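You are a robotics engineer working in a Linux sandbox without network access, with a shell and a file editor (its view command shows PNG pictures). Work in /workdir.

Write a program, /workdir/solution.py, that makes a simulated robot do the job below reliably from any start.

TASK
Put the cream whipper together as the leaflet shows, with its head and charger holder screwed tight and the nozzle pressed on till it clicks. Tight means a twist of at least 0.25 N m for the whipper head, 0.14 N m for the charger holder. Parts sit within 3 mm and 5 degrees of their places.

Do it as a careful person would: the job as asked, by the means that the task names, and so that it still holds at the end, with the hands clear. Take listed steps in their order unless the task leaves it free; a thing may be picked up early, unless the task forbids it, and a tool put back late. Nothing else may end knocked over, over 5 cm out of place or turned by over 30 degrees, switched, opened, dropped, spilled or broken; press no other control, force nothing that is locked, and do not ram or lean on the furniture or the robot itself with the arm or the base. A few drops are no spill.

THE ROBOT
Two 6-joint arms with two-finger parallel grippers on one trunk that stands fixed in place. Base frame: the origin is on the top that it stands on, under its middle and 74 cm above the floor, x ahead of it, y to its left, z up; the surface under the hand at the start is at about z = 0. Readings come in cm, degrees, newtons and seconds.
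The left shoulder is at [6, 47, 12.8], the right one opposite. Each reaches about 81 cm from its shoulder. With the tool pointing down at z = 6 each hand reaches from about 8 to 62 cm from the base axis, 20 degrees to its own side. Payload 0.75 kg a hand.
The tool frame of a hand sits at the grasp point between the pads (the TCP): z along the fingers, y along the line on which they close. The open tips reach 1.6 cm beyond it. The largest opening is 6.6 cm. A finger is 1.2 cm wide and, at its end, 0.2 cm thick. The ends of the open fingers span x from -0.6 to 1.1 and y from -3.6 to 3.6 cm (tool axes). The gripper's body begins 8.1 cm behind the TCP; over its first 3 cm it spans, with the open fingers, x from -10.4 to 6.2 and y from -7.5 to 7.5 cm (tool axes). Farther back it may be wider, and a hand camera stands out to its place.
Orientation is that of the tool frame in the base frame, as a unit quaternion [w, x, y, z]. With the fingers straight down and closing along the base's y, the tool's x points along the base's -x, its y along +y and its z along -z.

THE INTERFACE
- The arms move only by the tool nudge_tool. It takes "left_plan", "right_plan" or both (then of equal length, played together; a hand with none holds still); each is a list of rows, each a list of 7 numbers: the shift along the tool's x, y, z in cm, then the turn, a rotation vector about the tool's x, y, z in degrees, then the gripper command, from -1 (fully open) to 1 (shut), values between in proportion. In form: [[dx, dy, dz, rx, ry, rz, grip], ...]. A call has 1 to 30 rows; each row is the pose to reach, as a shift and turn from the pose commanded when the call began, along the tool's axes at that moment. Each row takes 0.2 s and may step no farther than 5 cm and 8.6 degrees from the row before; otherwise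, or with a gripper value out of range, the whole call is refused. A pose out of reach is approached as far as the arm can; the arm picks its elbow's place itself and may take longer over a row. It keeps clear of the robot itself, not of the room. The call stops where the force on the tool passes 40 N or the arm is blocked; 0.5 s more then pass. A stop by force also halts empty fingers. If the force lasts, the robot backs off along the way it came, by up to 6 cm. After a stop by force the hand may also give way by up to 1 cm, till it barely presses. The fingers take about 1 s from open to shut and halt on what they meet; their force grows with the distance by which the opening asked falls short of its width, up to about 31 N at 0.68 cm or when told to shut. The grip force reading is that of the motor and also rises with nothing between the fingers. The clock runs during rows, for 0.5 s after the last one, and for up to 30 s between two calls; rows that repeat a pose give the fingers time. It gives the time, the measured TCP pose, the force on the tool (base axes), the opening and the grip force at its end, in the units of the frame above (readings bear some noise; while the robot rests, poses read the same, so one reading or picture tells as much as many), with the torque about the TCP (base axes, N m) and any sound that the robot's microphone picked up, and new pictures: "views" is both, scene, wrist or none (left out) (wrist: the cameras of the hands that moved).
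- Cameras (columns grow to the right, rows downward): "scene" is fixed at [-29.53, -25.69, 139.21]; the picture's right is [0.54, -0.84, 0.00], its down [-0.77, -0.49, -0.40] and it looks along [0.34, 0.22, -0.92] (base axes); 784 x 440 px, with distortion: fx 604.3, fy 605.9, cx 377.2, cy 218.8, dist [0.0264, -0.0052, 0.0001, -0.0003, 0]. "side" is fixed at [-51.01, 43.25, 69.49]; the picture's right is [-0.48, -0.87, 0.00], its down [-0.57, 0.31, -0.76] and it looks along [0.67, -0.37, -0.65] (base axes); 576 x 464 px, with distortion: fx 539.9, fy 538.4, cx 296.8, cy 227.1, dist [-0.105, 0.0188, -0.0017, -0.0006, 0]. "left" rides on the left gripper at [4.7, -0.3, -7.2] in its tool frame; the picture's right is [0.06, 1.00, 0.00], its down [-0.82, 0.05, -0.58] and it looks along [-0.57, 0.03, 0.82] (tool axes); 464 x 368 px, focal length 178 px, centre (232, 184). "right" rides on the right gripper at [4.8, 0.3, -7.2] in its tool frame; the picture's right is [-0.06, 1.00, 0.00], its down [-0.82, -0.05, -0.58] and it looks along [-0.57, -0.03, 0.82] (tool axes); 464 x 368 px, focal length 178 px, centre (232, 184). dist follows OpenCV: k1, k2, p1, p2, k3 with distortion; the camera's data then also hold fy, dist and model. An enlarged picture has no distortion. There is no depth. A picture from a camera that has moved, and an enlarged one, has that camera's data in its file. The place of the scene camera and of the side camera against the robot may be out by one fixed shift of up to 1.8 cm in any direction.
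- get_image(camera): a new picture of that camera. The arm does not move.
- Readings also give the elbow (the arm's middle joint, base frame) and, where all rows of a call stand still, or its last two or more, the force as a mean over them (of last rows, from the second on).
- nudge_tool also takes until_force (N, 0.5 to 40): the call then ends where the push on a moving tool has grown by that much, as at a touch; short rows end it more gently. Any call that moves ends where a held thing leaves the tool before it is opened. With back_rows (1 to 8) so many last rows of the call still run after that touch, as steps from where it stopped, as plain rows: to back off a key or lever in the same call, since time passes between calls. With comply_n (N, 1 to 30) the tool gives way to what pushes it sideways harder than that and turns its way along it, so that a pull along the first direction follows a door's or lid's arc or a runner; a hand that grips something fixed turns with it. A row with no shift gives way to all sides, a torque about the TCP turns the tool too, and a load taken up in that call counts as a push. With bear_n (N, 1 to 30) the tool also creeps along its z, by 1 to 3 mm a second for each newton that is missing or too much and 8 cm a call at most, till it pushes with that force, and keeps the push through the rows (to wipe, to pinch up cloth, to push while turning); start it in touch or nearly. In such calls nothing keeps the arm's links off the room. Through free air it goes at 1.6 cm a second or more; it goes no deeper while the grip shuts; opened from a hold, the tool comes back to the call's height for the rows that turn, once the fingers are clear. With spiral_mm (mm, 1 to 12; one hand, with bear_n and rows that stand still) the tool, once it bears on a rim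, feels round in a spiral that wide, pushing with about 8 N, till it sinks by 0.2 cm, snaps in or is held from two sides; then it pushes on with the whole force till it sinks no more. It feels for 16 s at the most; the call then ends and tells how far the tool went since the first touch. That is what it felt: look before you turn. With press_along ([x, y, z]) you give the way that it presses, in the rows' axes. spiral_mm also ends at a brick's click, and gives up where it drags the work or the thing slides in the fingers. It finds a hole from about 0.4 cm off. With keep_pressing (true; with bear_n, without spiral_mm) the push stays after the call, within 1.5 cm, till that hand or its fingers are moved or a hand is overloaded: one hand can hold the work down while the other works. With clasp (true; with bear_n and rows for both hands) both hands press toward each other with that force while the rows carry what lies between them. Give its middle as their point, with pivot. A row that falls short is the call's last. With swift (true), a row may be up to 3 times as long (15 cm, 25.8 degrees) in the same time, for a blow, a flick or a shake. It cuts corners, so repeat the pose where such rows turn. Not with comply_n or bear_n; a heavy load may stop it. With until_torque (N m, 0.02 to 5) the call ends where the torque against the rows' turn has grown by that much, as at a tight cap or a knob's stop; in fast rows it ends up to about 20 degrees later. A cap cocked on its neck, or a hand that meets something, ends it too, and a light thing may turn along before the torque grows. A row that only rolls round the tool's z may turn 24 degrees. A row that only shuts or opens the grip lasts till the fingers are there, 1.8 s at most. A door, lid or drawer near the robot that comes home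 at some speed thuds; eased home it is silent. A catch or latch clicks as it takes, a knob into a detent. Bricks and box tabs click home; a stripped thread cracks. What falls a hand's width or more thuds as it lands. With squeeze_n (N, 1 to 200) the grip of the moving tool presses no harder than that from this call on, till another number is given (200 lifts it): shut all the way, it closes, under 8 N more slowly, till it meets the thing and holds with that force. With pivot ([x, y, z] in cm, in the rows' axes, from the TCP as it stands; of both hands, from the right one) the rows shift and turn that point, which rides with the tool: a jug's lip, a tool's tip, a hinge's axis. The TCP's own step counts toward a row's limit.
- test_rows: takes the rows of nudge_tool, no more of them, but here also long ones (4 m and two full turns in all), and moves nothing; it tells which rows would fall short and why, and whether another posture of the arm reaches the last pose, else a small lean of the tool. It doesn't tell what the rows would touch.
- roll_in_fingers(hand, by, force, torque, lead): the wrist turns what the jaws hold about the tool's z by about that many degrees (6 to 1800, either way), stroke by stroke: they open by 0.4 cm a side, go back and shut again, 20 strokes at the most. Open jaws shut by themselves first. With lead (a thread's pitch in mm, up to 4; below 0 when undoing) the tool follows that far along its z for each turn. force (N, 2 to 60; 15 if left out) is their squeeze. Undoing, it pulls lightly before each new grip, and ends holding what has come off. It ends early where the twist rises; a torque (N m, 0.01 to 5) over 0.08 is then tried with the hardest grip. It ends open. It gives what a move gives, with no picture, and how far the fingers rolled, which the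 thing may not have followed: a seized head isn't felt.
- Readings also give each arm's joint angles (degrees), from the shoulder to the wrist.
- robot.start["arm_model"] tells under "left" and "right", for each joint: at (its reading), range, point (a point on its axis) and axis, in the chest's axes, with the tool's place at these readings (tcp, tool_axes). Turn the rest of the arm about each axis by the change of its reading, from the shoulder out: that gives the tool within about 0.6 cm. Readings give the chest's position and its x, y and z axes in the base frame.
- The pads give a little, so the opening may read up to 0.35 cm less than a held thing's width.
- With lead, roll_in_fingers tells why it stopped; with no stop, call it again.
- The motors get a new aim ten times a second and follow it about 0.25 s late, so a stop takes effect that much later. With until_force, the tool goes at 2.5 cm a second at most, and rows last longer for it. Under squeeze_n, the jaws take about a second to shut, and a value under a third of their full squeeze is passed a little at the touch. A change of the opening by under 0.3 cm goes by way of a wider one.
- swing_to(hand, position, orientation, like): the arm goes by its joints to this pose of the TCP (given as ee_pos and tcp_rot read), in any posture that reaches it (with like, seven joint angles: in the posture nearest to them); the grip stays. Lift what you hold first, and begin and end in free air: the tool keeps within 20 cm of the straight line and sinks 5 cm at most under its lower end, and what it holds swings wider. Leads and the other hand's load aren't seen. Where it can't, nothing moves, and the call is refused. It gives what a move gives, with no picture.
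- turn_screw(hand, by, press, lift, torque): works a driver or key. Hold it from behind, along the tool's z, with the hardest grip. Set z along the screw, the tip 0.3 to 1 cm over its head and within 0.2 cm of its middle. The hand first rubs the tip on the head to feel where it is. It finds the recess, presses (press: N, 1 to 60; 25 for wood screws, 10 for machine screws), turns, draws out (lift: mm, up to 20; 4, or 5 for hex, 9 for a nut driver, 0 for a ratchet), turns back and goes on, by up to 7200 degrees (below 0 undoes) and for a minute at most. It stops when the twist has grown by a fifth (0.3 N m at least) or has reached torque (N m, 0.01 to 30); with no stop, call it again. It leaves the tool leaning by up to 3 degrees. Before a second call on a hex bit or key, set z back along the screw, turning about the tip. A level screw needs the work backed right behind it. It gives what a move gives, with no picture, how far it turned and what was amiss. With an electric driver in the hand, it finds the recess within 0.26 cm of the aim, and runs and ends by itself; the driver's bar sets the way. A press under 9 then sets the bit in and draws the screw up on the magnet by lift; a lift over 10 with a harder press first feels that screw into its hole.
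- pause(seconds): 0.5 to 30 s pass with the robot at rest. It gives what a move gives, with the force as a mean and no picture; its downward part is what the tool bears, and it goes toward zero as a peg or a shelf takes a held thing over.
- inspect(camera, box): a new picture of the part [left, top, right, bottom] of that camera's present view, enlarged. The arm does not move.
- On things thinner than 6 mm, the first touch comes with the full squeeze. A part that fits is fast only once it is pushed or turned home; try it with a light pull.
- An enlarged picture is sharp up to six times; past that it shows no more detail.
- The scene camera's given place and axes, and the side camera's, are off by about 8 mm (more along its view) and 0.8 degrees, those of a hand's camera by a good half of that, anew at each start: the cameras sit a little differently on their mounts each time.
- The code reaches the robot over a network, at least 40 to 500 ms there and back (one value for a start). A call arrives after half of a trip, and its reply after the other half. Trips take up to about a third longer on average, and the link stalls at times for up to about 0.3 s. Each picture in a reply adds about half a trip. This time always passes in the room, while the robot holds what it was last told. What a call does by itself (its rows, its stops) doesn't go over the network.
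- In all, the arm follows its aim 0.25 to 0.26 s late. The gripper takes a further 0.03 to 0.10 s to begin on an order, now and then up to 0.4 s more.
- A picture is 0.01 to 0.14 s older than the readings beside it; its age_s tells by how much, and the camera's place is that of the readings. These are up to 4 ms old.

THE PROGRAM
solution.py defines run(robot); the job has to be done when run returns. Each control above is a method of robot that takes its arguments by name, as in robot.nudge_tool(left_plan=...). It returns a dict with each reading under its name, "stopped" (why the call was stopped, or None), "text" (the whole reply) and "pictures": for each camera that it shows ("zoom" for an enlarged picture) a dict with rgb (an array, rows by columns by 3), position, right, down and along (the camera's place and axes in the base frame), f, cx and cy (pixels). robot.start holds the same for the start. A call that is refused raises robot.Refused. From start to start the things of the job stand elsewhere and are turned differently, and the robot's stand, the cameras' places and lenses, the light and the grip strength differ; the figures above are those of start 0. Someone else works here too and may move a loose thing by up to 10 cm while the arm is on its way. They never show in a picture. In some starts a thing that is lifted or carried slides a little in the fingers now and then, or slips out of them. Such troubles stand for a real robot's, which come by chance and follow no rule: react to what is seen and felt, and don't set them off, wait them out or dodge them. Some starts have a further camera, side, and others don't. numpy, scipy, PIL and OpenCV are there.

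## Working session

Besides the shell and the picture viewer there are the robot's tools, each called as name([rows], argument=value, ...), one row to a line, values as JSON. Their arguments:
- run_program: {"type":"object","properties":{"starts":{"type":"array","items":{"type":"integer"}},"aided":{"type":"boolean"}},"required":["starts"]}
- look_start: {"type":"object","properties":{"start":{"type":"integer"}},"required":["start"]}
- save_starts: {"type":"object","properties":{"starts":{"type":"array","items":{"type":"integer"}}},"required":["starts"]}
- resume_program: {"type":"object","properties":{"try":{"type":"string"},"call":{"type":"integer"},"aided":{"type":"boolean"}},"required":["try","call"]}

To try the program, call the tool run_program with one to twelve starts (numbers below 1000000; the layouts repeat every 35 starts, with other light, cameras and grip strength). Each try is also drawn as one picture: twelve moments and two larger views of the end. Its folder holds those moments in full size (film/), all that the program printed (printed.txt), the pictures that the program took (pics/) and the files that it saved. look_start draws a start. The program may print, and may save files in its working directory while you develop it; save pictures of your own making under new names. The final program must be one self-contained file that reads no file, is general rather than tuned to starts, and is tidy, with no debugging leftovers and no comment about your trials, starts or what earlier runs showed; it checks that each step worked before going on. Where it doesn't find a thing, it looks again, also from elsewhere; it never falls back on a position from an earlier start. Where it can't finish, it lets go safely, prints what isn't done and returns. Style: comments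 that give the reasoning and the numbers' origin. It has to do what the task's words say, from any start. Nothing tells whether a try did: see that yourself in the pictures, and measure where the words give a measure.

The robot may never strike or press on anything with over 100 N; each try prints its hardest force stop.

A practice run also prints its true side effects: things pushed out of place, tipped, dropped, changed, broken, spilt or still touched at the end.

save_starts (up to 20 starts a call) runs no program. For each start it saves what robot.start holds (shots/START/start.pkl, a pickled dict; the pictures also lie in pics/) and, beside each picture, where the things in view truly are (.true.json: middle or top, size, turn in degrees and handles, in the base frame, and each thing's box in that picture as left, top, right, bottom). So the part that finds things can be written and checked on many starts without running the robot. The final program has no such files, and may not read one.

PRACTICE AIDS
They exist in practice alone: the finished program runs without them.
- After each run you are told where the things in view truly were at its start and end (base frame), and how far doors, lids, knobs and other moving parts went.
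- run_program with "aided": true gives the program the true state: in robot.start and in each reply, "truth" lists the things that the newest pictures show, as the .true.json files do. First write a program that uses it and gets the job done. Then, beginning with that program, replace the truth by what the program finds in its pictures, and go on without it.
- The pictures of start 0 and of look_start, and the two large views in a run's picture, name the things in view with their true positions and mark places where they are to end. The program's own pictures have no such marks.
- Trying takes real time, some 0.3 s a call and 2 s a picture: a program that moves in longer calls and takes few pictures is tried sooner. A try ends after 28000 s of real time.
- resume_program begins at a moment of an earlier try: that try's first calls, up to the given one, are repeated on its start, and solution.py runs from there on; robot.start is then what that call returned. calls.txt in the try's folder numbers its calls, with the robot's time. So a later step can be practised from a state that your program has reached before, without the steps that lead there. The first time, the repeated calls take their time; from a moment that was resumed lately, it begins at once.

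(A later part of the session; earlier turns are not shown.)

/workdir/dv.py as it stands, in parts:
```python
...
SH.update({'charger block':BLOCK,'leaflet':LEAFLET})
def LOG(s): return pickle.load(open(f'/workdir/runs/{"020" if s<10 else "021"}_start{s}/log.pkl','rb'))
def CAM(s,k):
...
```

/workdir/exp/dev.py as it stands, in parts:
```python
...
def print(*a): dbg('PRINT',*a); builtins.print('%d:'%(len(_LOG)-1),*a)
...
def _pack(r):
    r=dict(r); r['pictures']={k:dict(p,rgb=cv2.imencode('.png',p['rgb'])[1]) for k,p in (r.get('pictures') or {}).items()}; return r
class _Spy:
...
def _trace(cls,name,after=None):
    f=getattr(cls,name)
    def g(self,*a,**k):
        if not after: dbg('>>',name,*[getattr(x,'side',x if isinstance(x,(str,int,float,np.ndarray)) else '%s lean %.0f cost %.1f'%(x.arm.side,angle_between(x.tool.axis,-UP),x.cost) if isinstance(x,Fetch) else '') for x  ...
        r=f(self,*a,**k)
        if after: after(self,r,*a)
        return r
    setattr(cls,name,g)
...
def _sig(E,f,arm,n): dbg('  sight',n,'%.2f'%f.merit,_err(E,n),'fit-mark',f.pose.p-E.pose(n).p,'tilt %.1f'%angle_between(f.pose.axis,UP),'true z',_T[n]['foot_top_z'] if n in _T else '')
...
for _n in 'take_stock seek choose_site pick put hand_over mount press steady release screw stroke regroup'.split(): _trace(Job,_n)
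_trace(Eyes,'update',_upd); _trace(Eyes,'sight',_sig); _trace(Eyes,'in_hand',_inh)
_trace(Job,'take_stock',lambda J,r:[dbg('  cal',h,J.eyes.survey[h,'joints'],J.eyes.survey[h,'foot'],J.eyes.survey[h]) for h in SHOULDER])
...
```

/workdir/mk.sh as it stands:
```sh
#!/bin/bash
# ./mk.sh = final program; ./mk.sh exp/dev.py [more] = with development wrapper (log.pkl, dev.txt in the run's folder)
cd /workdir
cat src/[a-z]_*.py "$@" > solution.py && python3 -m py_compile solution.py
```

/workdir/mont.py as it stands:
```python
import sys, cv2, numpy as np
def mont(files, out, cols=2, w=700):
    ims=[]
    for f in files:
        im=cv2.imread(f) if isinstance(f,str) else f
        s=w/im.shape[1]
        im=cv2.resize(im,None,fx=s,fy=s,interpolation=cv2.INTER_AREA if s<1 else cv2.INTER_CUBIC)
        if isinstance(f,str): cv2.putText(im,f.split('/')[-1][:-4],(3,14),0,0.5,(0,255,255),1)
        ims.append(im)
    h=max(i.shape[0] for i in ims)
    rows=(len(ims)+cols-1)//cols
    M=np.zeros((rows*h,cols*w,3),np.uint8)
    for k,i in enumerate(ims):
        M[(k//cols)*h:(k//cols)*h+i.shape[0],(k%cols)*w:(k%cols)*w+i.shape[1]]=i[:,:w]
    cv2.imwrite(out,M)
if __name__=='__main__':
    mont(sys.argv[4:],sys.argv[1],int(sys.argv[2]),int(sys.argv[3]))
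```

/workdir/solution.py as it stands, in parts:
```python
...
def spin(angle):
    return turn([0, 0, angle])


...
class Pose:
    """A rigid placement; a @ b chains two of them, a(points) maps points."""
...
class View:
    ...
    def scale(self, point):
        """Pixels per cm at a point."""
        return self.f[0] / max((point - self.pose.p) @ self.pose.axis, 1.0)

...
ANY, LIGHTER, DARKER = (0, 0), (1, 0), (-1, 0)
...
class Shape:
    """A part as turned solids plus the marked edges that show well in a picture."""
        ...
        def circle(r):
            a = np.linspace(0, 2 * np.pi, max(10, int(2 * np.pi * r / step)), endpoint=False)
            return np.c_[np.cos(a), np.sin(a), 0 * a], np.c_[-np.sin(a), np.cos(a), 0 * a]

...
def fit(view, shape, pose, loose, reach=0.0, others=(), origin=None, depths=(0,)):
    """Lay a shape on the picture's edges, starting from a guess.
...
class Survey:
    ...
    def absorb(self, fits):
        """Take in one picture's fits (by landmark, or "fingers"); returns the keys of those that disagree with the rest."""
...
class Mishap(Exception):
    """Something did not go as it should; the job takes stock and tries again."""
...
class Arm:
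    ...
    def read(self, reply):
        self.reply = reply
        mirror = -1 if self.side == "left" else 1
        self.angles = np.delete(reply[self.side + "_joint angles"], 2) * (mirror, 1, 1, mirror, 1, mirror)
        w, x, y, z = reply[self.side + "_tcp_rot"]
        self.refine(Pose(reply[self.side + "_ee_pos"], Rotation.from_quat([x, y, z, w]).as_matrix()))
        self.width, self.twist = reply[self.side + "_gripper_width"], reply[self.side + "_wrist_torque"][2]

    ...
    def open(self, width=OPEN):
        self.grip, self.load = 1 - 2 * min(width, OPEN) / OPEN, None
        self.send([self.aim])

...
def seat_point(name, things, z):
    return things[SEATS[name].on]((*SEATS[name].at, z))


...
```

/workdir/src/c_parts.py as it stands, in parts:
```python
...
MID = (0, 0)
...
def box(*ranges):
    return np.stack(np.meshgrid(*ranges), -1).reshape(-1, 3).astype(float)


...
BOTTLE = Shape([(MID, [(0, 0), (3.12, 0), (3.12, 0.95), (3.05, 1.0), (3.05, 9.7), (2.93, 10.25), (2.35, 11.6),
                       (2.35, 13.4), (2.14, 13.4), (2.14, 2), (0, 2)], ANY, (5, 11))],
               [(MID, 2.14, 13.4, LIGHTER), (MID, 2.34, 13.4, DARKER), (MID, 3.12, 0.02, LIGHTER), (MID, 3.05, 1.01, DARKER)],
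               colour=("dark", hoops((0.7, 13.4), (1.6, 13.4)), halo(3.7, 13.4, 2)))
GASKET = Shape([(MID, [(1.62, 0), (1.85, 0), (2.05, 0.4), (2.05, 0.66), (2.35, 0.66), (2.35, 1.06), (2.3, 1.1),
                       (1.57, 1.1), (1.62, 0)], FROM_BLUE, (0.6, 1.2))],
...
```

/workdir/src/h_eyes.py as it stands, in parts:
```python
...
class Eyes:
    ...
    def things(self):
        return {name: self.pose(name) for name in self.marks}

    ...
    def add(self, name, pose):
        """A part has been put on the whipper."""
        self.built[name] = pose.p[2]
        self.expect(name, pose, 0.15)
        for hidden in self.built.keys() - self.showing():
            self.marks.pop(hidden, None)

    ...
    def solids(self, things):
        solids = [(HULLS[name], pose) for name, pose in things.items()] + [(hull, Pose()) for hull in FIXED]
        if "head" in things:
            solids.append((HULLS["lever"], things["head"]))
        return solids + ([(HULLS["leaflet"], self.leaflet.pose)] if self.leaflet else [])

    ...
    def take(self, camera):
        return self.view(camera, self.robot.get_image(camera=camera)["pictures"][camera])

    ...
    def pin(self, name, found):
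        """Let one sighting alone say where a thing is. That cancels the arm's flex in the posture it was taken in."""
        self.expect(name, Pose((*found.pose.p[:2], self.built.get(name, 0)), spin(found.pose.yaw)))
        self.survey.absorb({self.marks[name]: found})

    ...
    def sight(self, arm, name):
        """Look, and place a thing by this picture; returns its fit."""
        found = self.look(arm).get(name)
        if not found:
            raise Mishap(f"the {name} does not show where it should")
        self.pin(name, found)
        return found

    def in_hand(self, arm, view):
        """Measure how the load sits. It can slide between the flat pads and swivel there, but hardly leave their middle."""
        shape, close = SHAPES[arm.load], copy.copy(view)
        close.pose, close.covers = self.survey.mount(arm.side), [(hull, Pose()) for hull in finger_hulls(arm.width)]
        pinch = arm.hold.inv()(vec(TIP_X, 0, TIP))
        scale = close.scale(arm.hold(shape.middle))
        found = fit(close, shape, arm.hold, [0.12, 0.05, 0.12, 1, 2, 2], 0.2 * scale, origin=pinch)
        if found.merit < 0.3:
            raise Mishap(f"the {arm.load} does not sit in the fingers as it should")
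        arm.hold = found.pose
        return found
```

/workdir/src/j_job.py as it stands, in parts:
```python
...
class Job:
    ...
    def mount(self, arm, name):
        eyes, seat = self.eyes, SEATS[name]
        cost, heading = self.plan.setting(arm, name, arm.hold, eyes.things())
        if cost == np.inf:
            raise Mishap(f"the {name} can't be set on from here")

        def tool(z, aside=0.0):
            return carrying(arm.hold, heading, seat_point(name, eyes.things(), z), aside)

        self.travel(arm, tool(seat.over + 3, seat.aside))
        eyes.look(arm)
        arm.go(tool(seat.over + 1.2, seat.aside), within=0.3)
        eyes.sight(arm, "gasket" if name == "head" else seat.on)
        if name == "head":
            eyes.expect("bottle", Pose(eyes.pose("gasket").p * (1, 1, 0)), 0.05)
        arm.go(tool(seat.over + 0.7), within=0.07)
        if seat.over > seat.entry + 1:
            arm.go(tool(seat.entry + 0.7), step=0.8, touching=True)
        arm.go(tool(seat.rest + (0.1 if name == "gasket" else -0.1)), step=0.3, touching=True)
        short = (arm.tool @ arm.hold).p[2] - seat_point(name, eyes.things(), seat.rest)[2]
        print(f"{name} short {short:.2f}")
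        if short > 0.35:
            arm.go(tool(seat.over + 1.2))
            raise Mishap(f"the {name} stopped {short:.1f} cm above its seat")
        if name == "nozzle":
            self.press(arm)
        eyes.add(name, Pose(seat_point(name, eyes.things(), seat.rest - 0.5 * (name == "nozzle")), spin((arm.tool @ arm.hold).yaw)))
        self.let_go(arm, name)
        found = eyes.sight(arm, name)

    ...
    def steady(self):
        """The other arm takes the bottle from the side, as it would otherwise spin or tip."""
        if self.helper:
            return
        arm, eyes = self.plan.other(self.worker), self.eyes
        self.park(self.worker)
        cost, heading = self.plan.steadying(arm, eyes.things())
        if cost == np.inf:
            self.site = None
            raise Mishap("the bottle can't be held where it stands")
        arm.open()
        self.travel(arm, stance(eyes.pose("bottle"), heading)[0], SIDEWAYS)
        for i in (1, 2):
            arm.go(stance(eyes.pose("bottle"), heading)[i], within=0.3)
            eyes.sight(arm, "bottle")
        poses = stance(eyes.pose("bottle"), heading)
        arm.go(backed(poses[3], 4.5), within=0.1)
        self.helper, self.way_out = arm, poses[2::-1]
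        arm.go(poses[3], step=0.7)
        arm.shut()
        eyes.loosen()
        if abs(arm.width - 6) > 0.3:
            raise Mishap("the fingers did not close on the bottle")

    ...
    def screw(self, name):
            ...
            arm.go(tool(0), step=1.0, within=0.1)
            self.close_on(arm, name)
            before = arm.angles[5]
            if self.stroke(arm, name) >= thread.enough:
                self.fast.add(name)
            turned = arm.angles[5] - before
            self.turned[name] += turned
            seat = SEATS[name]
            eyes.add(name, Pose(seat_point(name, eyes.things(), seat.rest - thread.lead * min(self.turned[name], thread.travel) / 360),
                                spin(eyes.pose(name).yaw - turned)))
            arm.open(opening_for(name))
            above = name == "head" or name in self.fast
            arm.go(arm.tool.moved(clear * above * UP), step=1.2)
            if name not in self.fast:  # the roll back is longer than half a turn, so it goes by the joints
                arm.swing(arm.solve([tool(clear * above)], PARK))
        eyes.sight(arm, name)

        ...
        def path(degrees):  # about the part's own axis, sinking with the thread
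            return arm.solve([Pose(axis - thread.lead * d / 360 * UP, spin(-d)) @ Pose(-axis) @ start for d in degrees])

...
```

View /workdir/v/m.png

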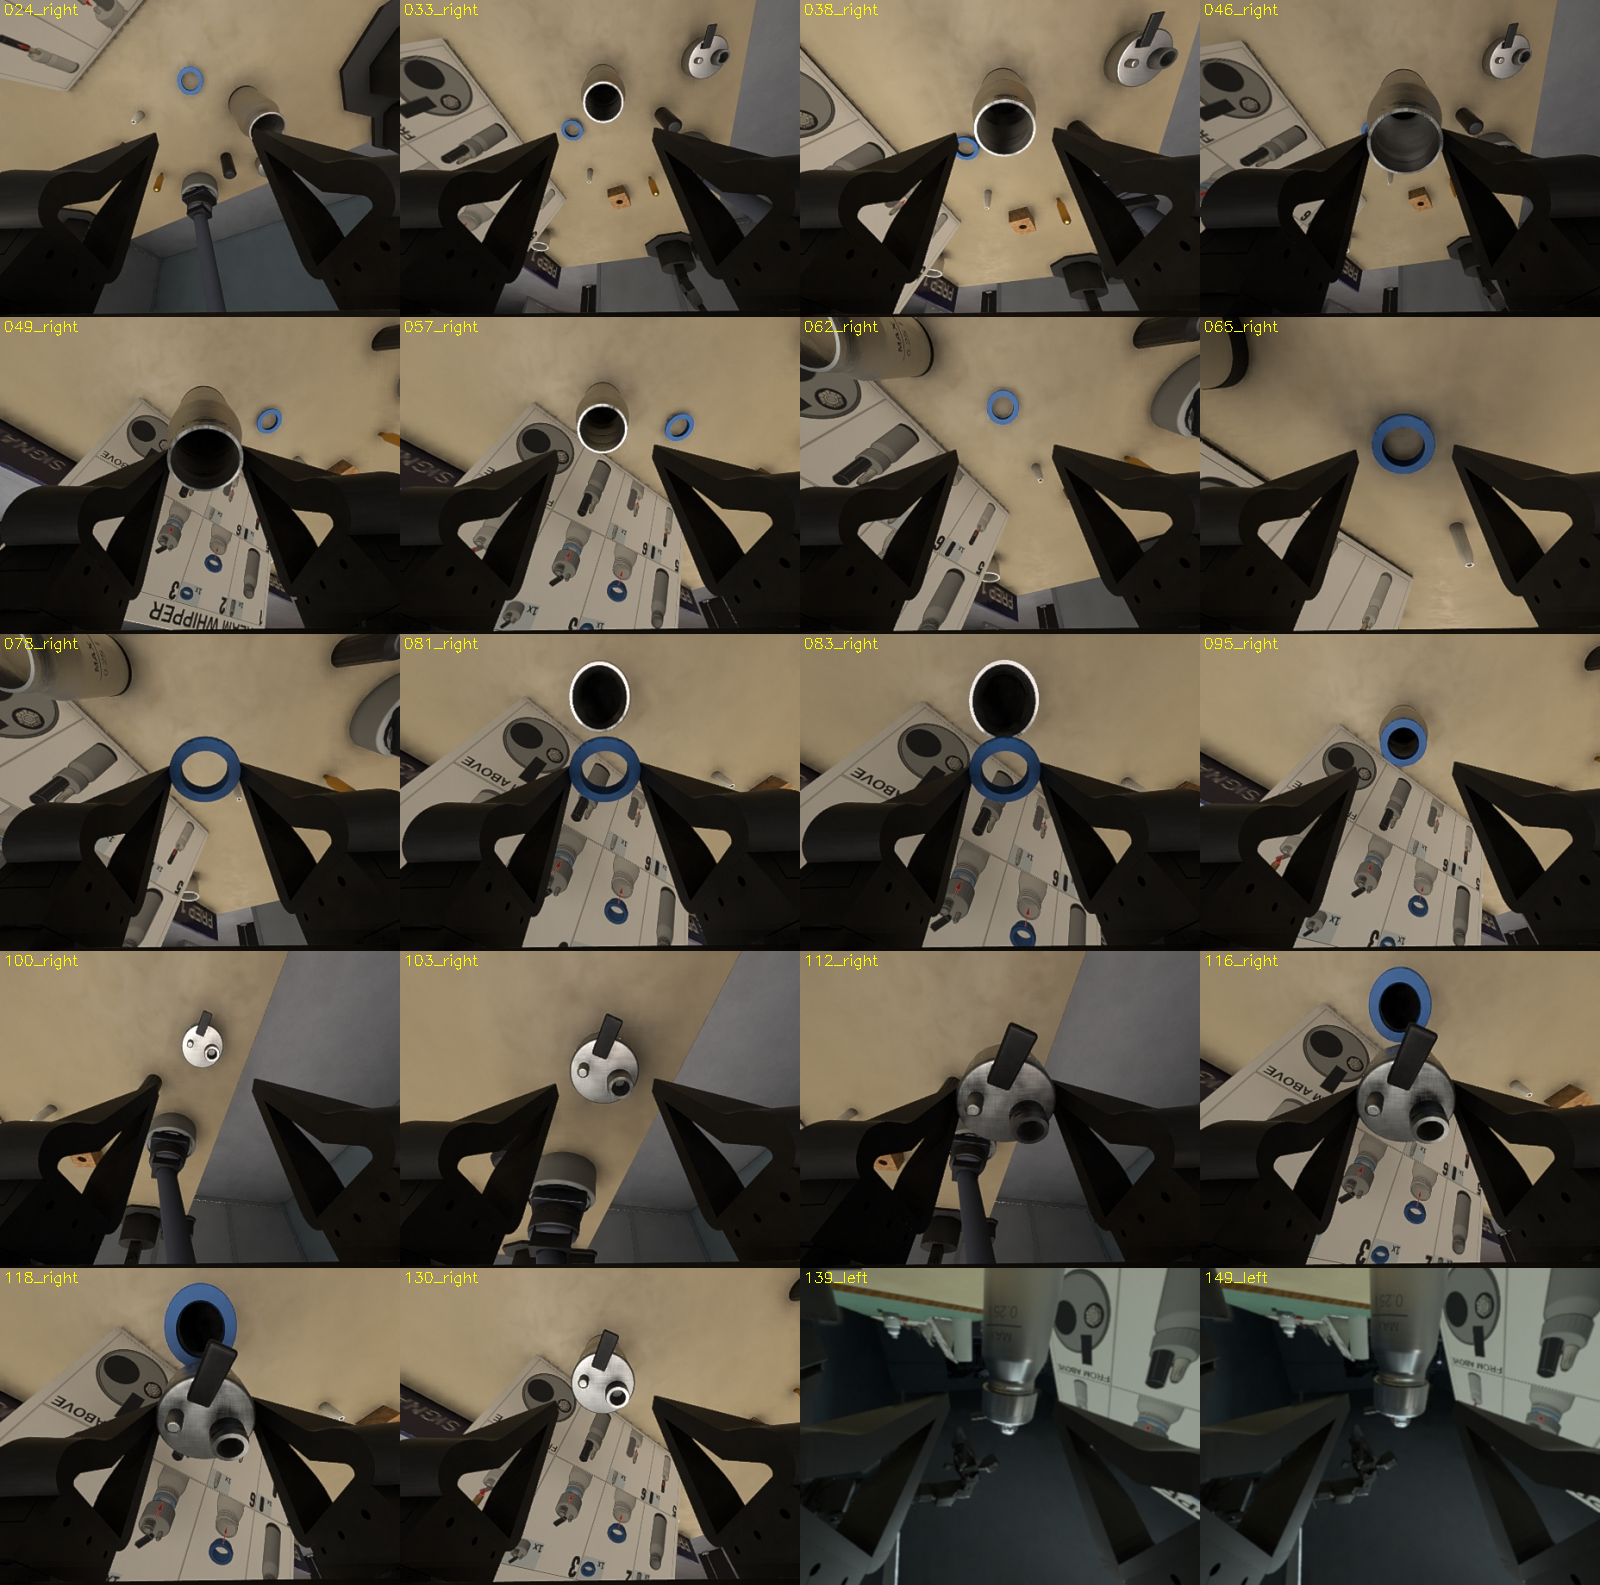

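```bash
cd /workdir && python3 - <<'E'
p='/workdir/src/c_parts.py'; s=open(p).read()
s=s.replace('''GASKET = Shape(''','''FLANK = Shape([(MID, BOTTLE.solids[0][1], ANY, (1, 10))])  # all that a camera beside the bottle sees of it
GASKET = Shape(''',1)
open(p,'w').write(s)
p='/workdir/src/h_eyes.py'; s=open(p).read()
s=s.replace('''    def in_hand(self''','''    def sight_flank(self, arm):
        """Place the bottle by its two sides, as the hand sees them that is about to grip it."""
        view, pose = self.take(arm.side), self.pose("bottle")
        found = fit(view, FLANK, pose, [0.5, 0.5, 0.02, 0.3, 0.3, 1], 1.5 * view.scale(pose(FLANK.middle)), depths=(-1, -0.5, 0, 0.5, 1))
        if found.merit < 0.3 or self.survey.absorb({self.marks["bottle"]: found}):
            raise Mishap("the bottle does not show where it should")
        self.pin("bottle", found)
        return found

    def in_hand(self''')
open(p,'w').write(s)
p='/workdir/src/j_job.py'; s=open(p).read()
s=s.replace('''            eyes.sight(arm, "bottle")
''','''            eyes.sight_flank(arm)
''')
s=s.replace('''            eyes.add(name, Pose(seat_point(name, eyes.things(), seat.rest - thread.lead * min(self.turned[name], thread.travel) / 360),
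                                spin(eyes.pose(name).yaw - turned)))''','''            z = eyes.built[seat.on] + seat.rest - thread.lead * min(self.turned[name], thread.travel) / 360
            eyes.add(name, Pose((*eyes.pose(name).p[:2], z), spin(eyes.pose(name).yaw - turned)))''')
s=s.replace('''        eyes.add(name, Pose(seat_point(name, eyes.things(), seat.rest - 0.5 * (name == "nozzle")), spin((arm.tool @ arm.hold).yaw)))
''','''        z = eyes.built[seat.on] + seat.rest - 0.5 * (name == "nozzle")
        eyes.add(name, Pose((*seat_point(name, eyes.things(), 0)[:2], z), spin((arm.tool @ arm.hold).yaw)))
''')
open(p,'w').write(s)
p='/workdir/exp/dev.py'; s=open(p).read()
s=s.replace("_trace(Eyes,'update',_upd);","_trace(Eyes,'sight_flank',lambda E,f,arm:_sig(E,f,arm,'bottle')); _trace(Eyes,'update',_upd);")
open(p,'w').write(s)
E
cat > rp.py <<'E'
"""Offline replay: rp.replay(folder, upto, own=False) runs the current sources (or the run's own solution.py) on the logged replies."""
import sys,glob,pickle,cv2,numpy as np,os
from mont import mont
class Stop(BaseException): pass
def unpack(r):
    r=dict(r); r['pictures']={k:dict(p,rgb=cv2.imdecode(p['rgb'],1)) for k,p in r['pictures'].items()}; return r
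def folder(n): return n if os.path.isdir(str(n)) else sorted(glob.glob(f'/workdir/runs/{n}'+('*' if 'start' not in str(n) else '')))[0]
def load(f): return pickle.load(open(folder(f)+'/log.pkl','rb'))
class Robot:
    class Refused(Exception): pass
    def __init__(s,L,upto): s.L=L; s.i=0; s.upto=upto; s.start=unpack(L[0][2])
    def __getattr__(s,n):
        def f(**k):
            if s.i>=min(s.upto,len(s.L)-1): raise Stop
            s.i+=1
            if s.L[s.i][0]!=n: print('DIVERGED at',s.i,n,s.L[s.i][0]); raise Stop
            return unpack(s.L[s.i][2])
        return f
def source(f=None):
    G={'__name__':'sol'}
    for p in [folder(f)+'/solution.py'] if f else sorted(glob.glob('/workdir/src/[a-z]_*.py'))+['/workdir/exp/dev.py']: exec(compile(open(p).read(),p,'exec'),G)
    return G
def replay(f,upto=10**9,own=True):
    """returns (globals, job, log); stops before call upto+1"""
    G=source(f if own else None); L=load(f); G['_ST']['replay']=1
    J=G['Job']; init=J.__init__; box=[]
    def i2(self,*a): box.append(self); init(self,*a)
    J.__init__=i2
    try: G['_run'](G['_Spy'](Robot(L,upto)))
    except Stop: pass
    return G,box[0],L
def pic(L,i):
    r=unpack(L[i][2]); return next(iter(r['pictures'].values()))
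def draw(G,view,items,S=2,gain=1.3,col=(0,255,0),im=None):
    if im is None: im=np.clip(cv2.resize(view.rgb[...,::-1],None,fx=S,fy=S,interpolation=cv2.INTER_CUBIC)*float(gain),0,255).astype('u1')
    for sh,po in items:
        o=G['Outline'](view,sh,po,[x for x in items if x[1] is not po],spacing=8/S)
        for u in (o.uv+.5)*S-.5: cv2.circle(im,tuple(np.int32(u*16)),12,col,-1,cv2.LINE_AA,4)
    return im
def sheet(f,calls,out='/workdir/v/m.png',cols=4,w=400):
    L=load(f); ims=[]
    for i in calls:
        if i<len(L) and L[i][2]['pictures']:
            im=np.clip(pic(L,i)['rgb'][...,::-1]*1.2,0,255).astype('u1').copy(); cv2.putText(im,str(i),(3,16),0,.6,(0,255,255),2); ims.append(im)
    mont(ims,out,cols,w)
if __name__=='__main__':
    a=sys.argv[2:]; calls=[]
    for x in a: calls+=list(range(int(x.split('-')[0]),int(x.split('-')[-1])+1))
    sheet(sys.argv[1],calls)
E
./mk.sh exp/dev.py
```

```text
(no output)
```

run_program(starts=[6], aided=true)

```text
start 6: the program ran to its end; ended at 795 s after 399 calls; force stops 0; side effects: whipper nozzle is still touched; picture: runs/023_start6/film.png
truly, at the start (base frame, cm): whipper bottle middle [14.6, -20.1, 6.7], turned -94.0 degrees; whipper gasket middle [23.6, -13.4, 0.6], turned 18.0 degrees; gas charger middle [9.3, 6.2, 3.3], turned -153.0 degrees; whipper head middle [-2.4, -19.5, 2.2], turned 170.0 degrees; charger holder middle [4.7, -10.9, 3.6], turned -18.0 degrees; whipper nozzle middle [24.1, -1.0, 2.2], turned -99.0 degrees; espresso cup middle [51.0, 21.0, 2.8], turned -90.0 degrees
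truly, at the end (base frame, cm): whipper bottle middle [29.0, -24.8, 6.7], turned -153.0 degrees; whipper gasket middle [28.9, -24.9, 13.3], turned -27.0 degrees; gas charger middle [-9.9, -12.3, 0.9], turned -20.0 degrees; whipper head middle [28.4, -24.6, 14.1], turned 68.0 degrees; charger holder middle [29.5, -23.6, 18.7], turned -55.0 degrees; whipper nozzle middle [29.6, -47.4, 31.1], turned -158.0 degrees; leaflet middle [45.6, -13.0, 13.3], turned -87.0 degrees
43: the right arm builds the whipper at [ 30. -26.]
68: gasket short 0.11
91: head short 0.04
178: head turned 1152 [0.   0.28 0.58] 5.56
222: charger short 1.04
223: the charger stopped 1.0 cm above its seat
237: charger short 1.06
238: the charger stopped 1.1 cm above its seat
246: charger short 0.75
247: the charger stopped 0.8 cm above its seat
260: charger short 0.33
263: the charger does not show where it should
297: holder short 0.08
367: holder turned 1074 [0.   0.15 0.21 0.24 0.27] 2.75
398: ading)[i], within=0.3)
    ~~~~~~^^^^^^^^^^^^^^^^^^^^^^^^^^^^^^^^^^^^^^^^^^^^^^^^^^^^^
  File "solution.py", line 918, in go
    self.follow(self.solve(line(self.tool, pose, step)), **options)
    ~~~~~~~~~~~^^^^^^^^^^^^^^^^^^^^^^^^^^^^^^^^^^^^^^^^^^^^^^^^^^^^
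  File "solution.py", line 901, in follow
    done = self.send(aims + aims[-1:] * rest, **options)
  File "solution.py", line 882, in send
    self.read(self.robot.nudge_tool(**{self.side + "_plan": rows}, **options))
              ~~~~~~~~~~~~~~~~~~~~~^^^^^^^^^^^^^^^^^^^^^^^^^^^^^^^^^^^^^^^^^^
  File "solution.py", line 1899, in f
    r=getattr(s._r,n)(**k); s._note(n,k,r); return r
           ~~~~~~~~~~~~^^
Refused: row 1 steps farther than a row can; nothing moved

cpu 62 calls 399 time 795
```

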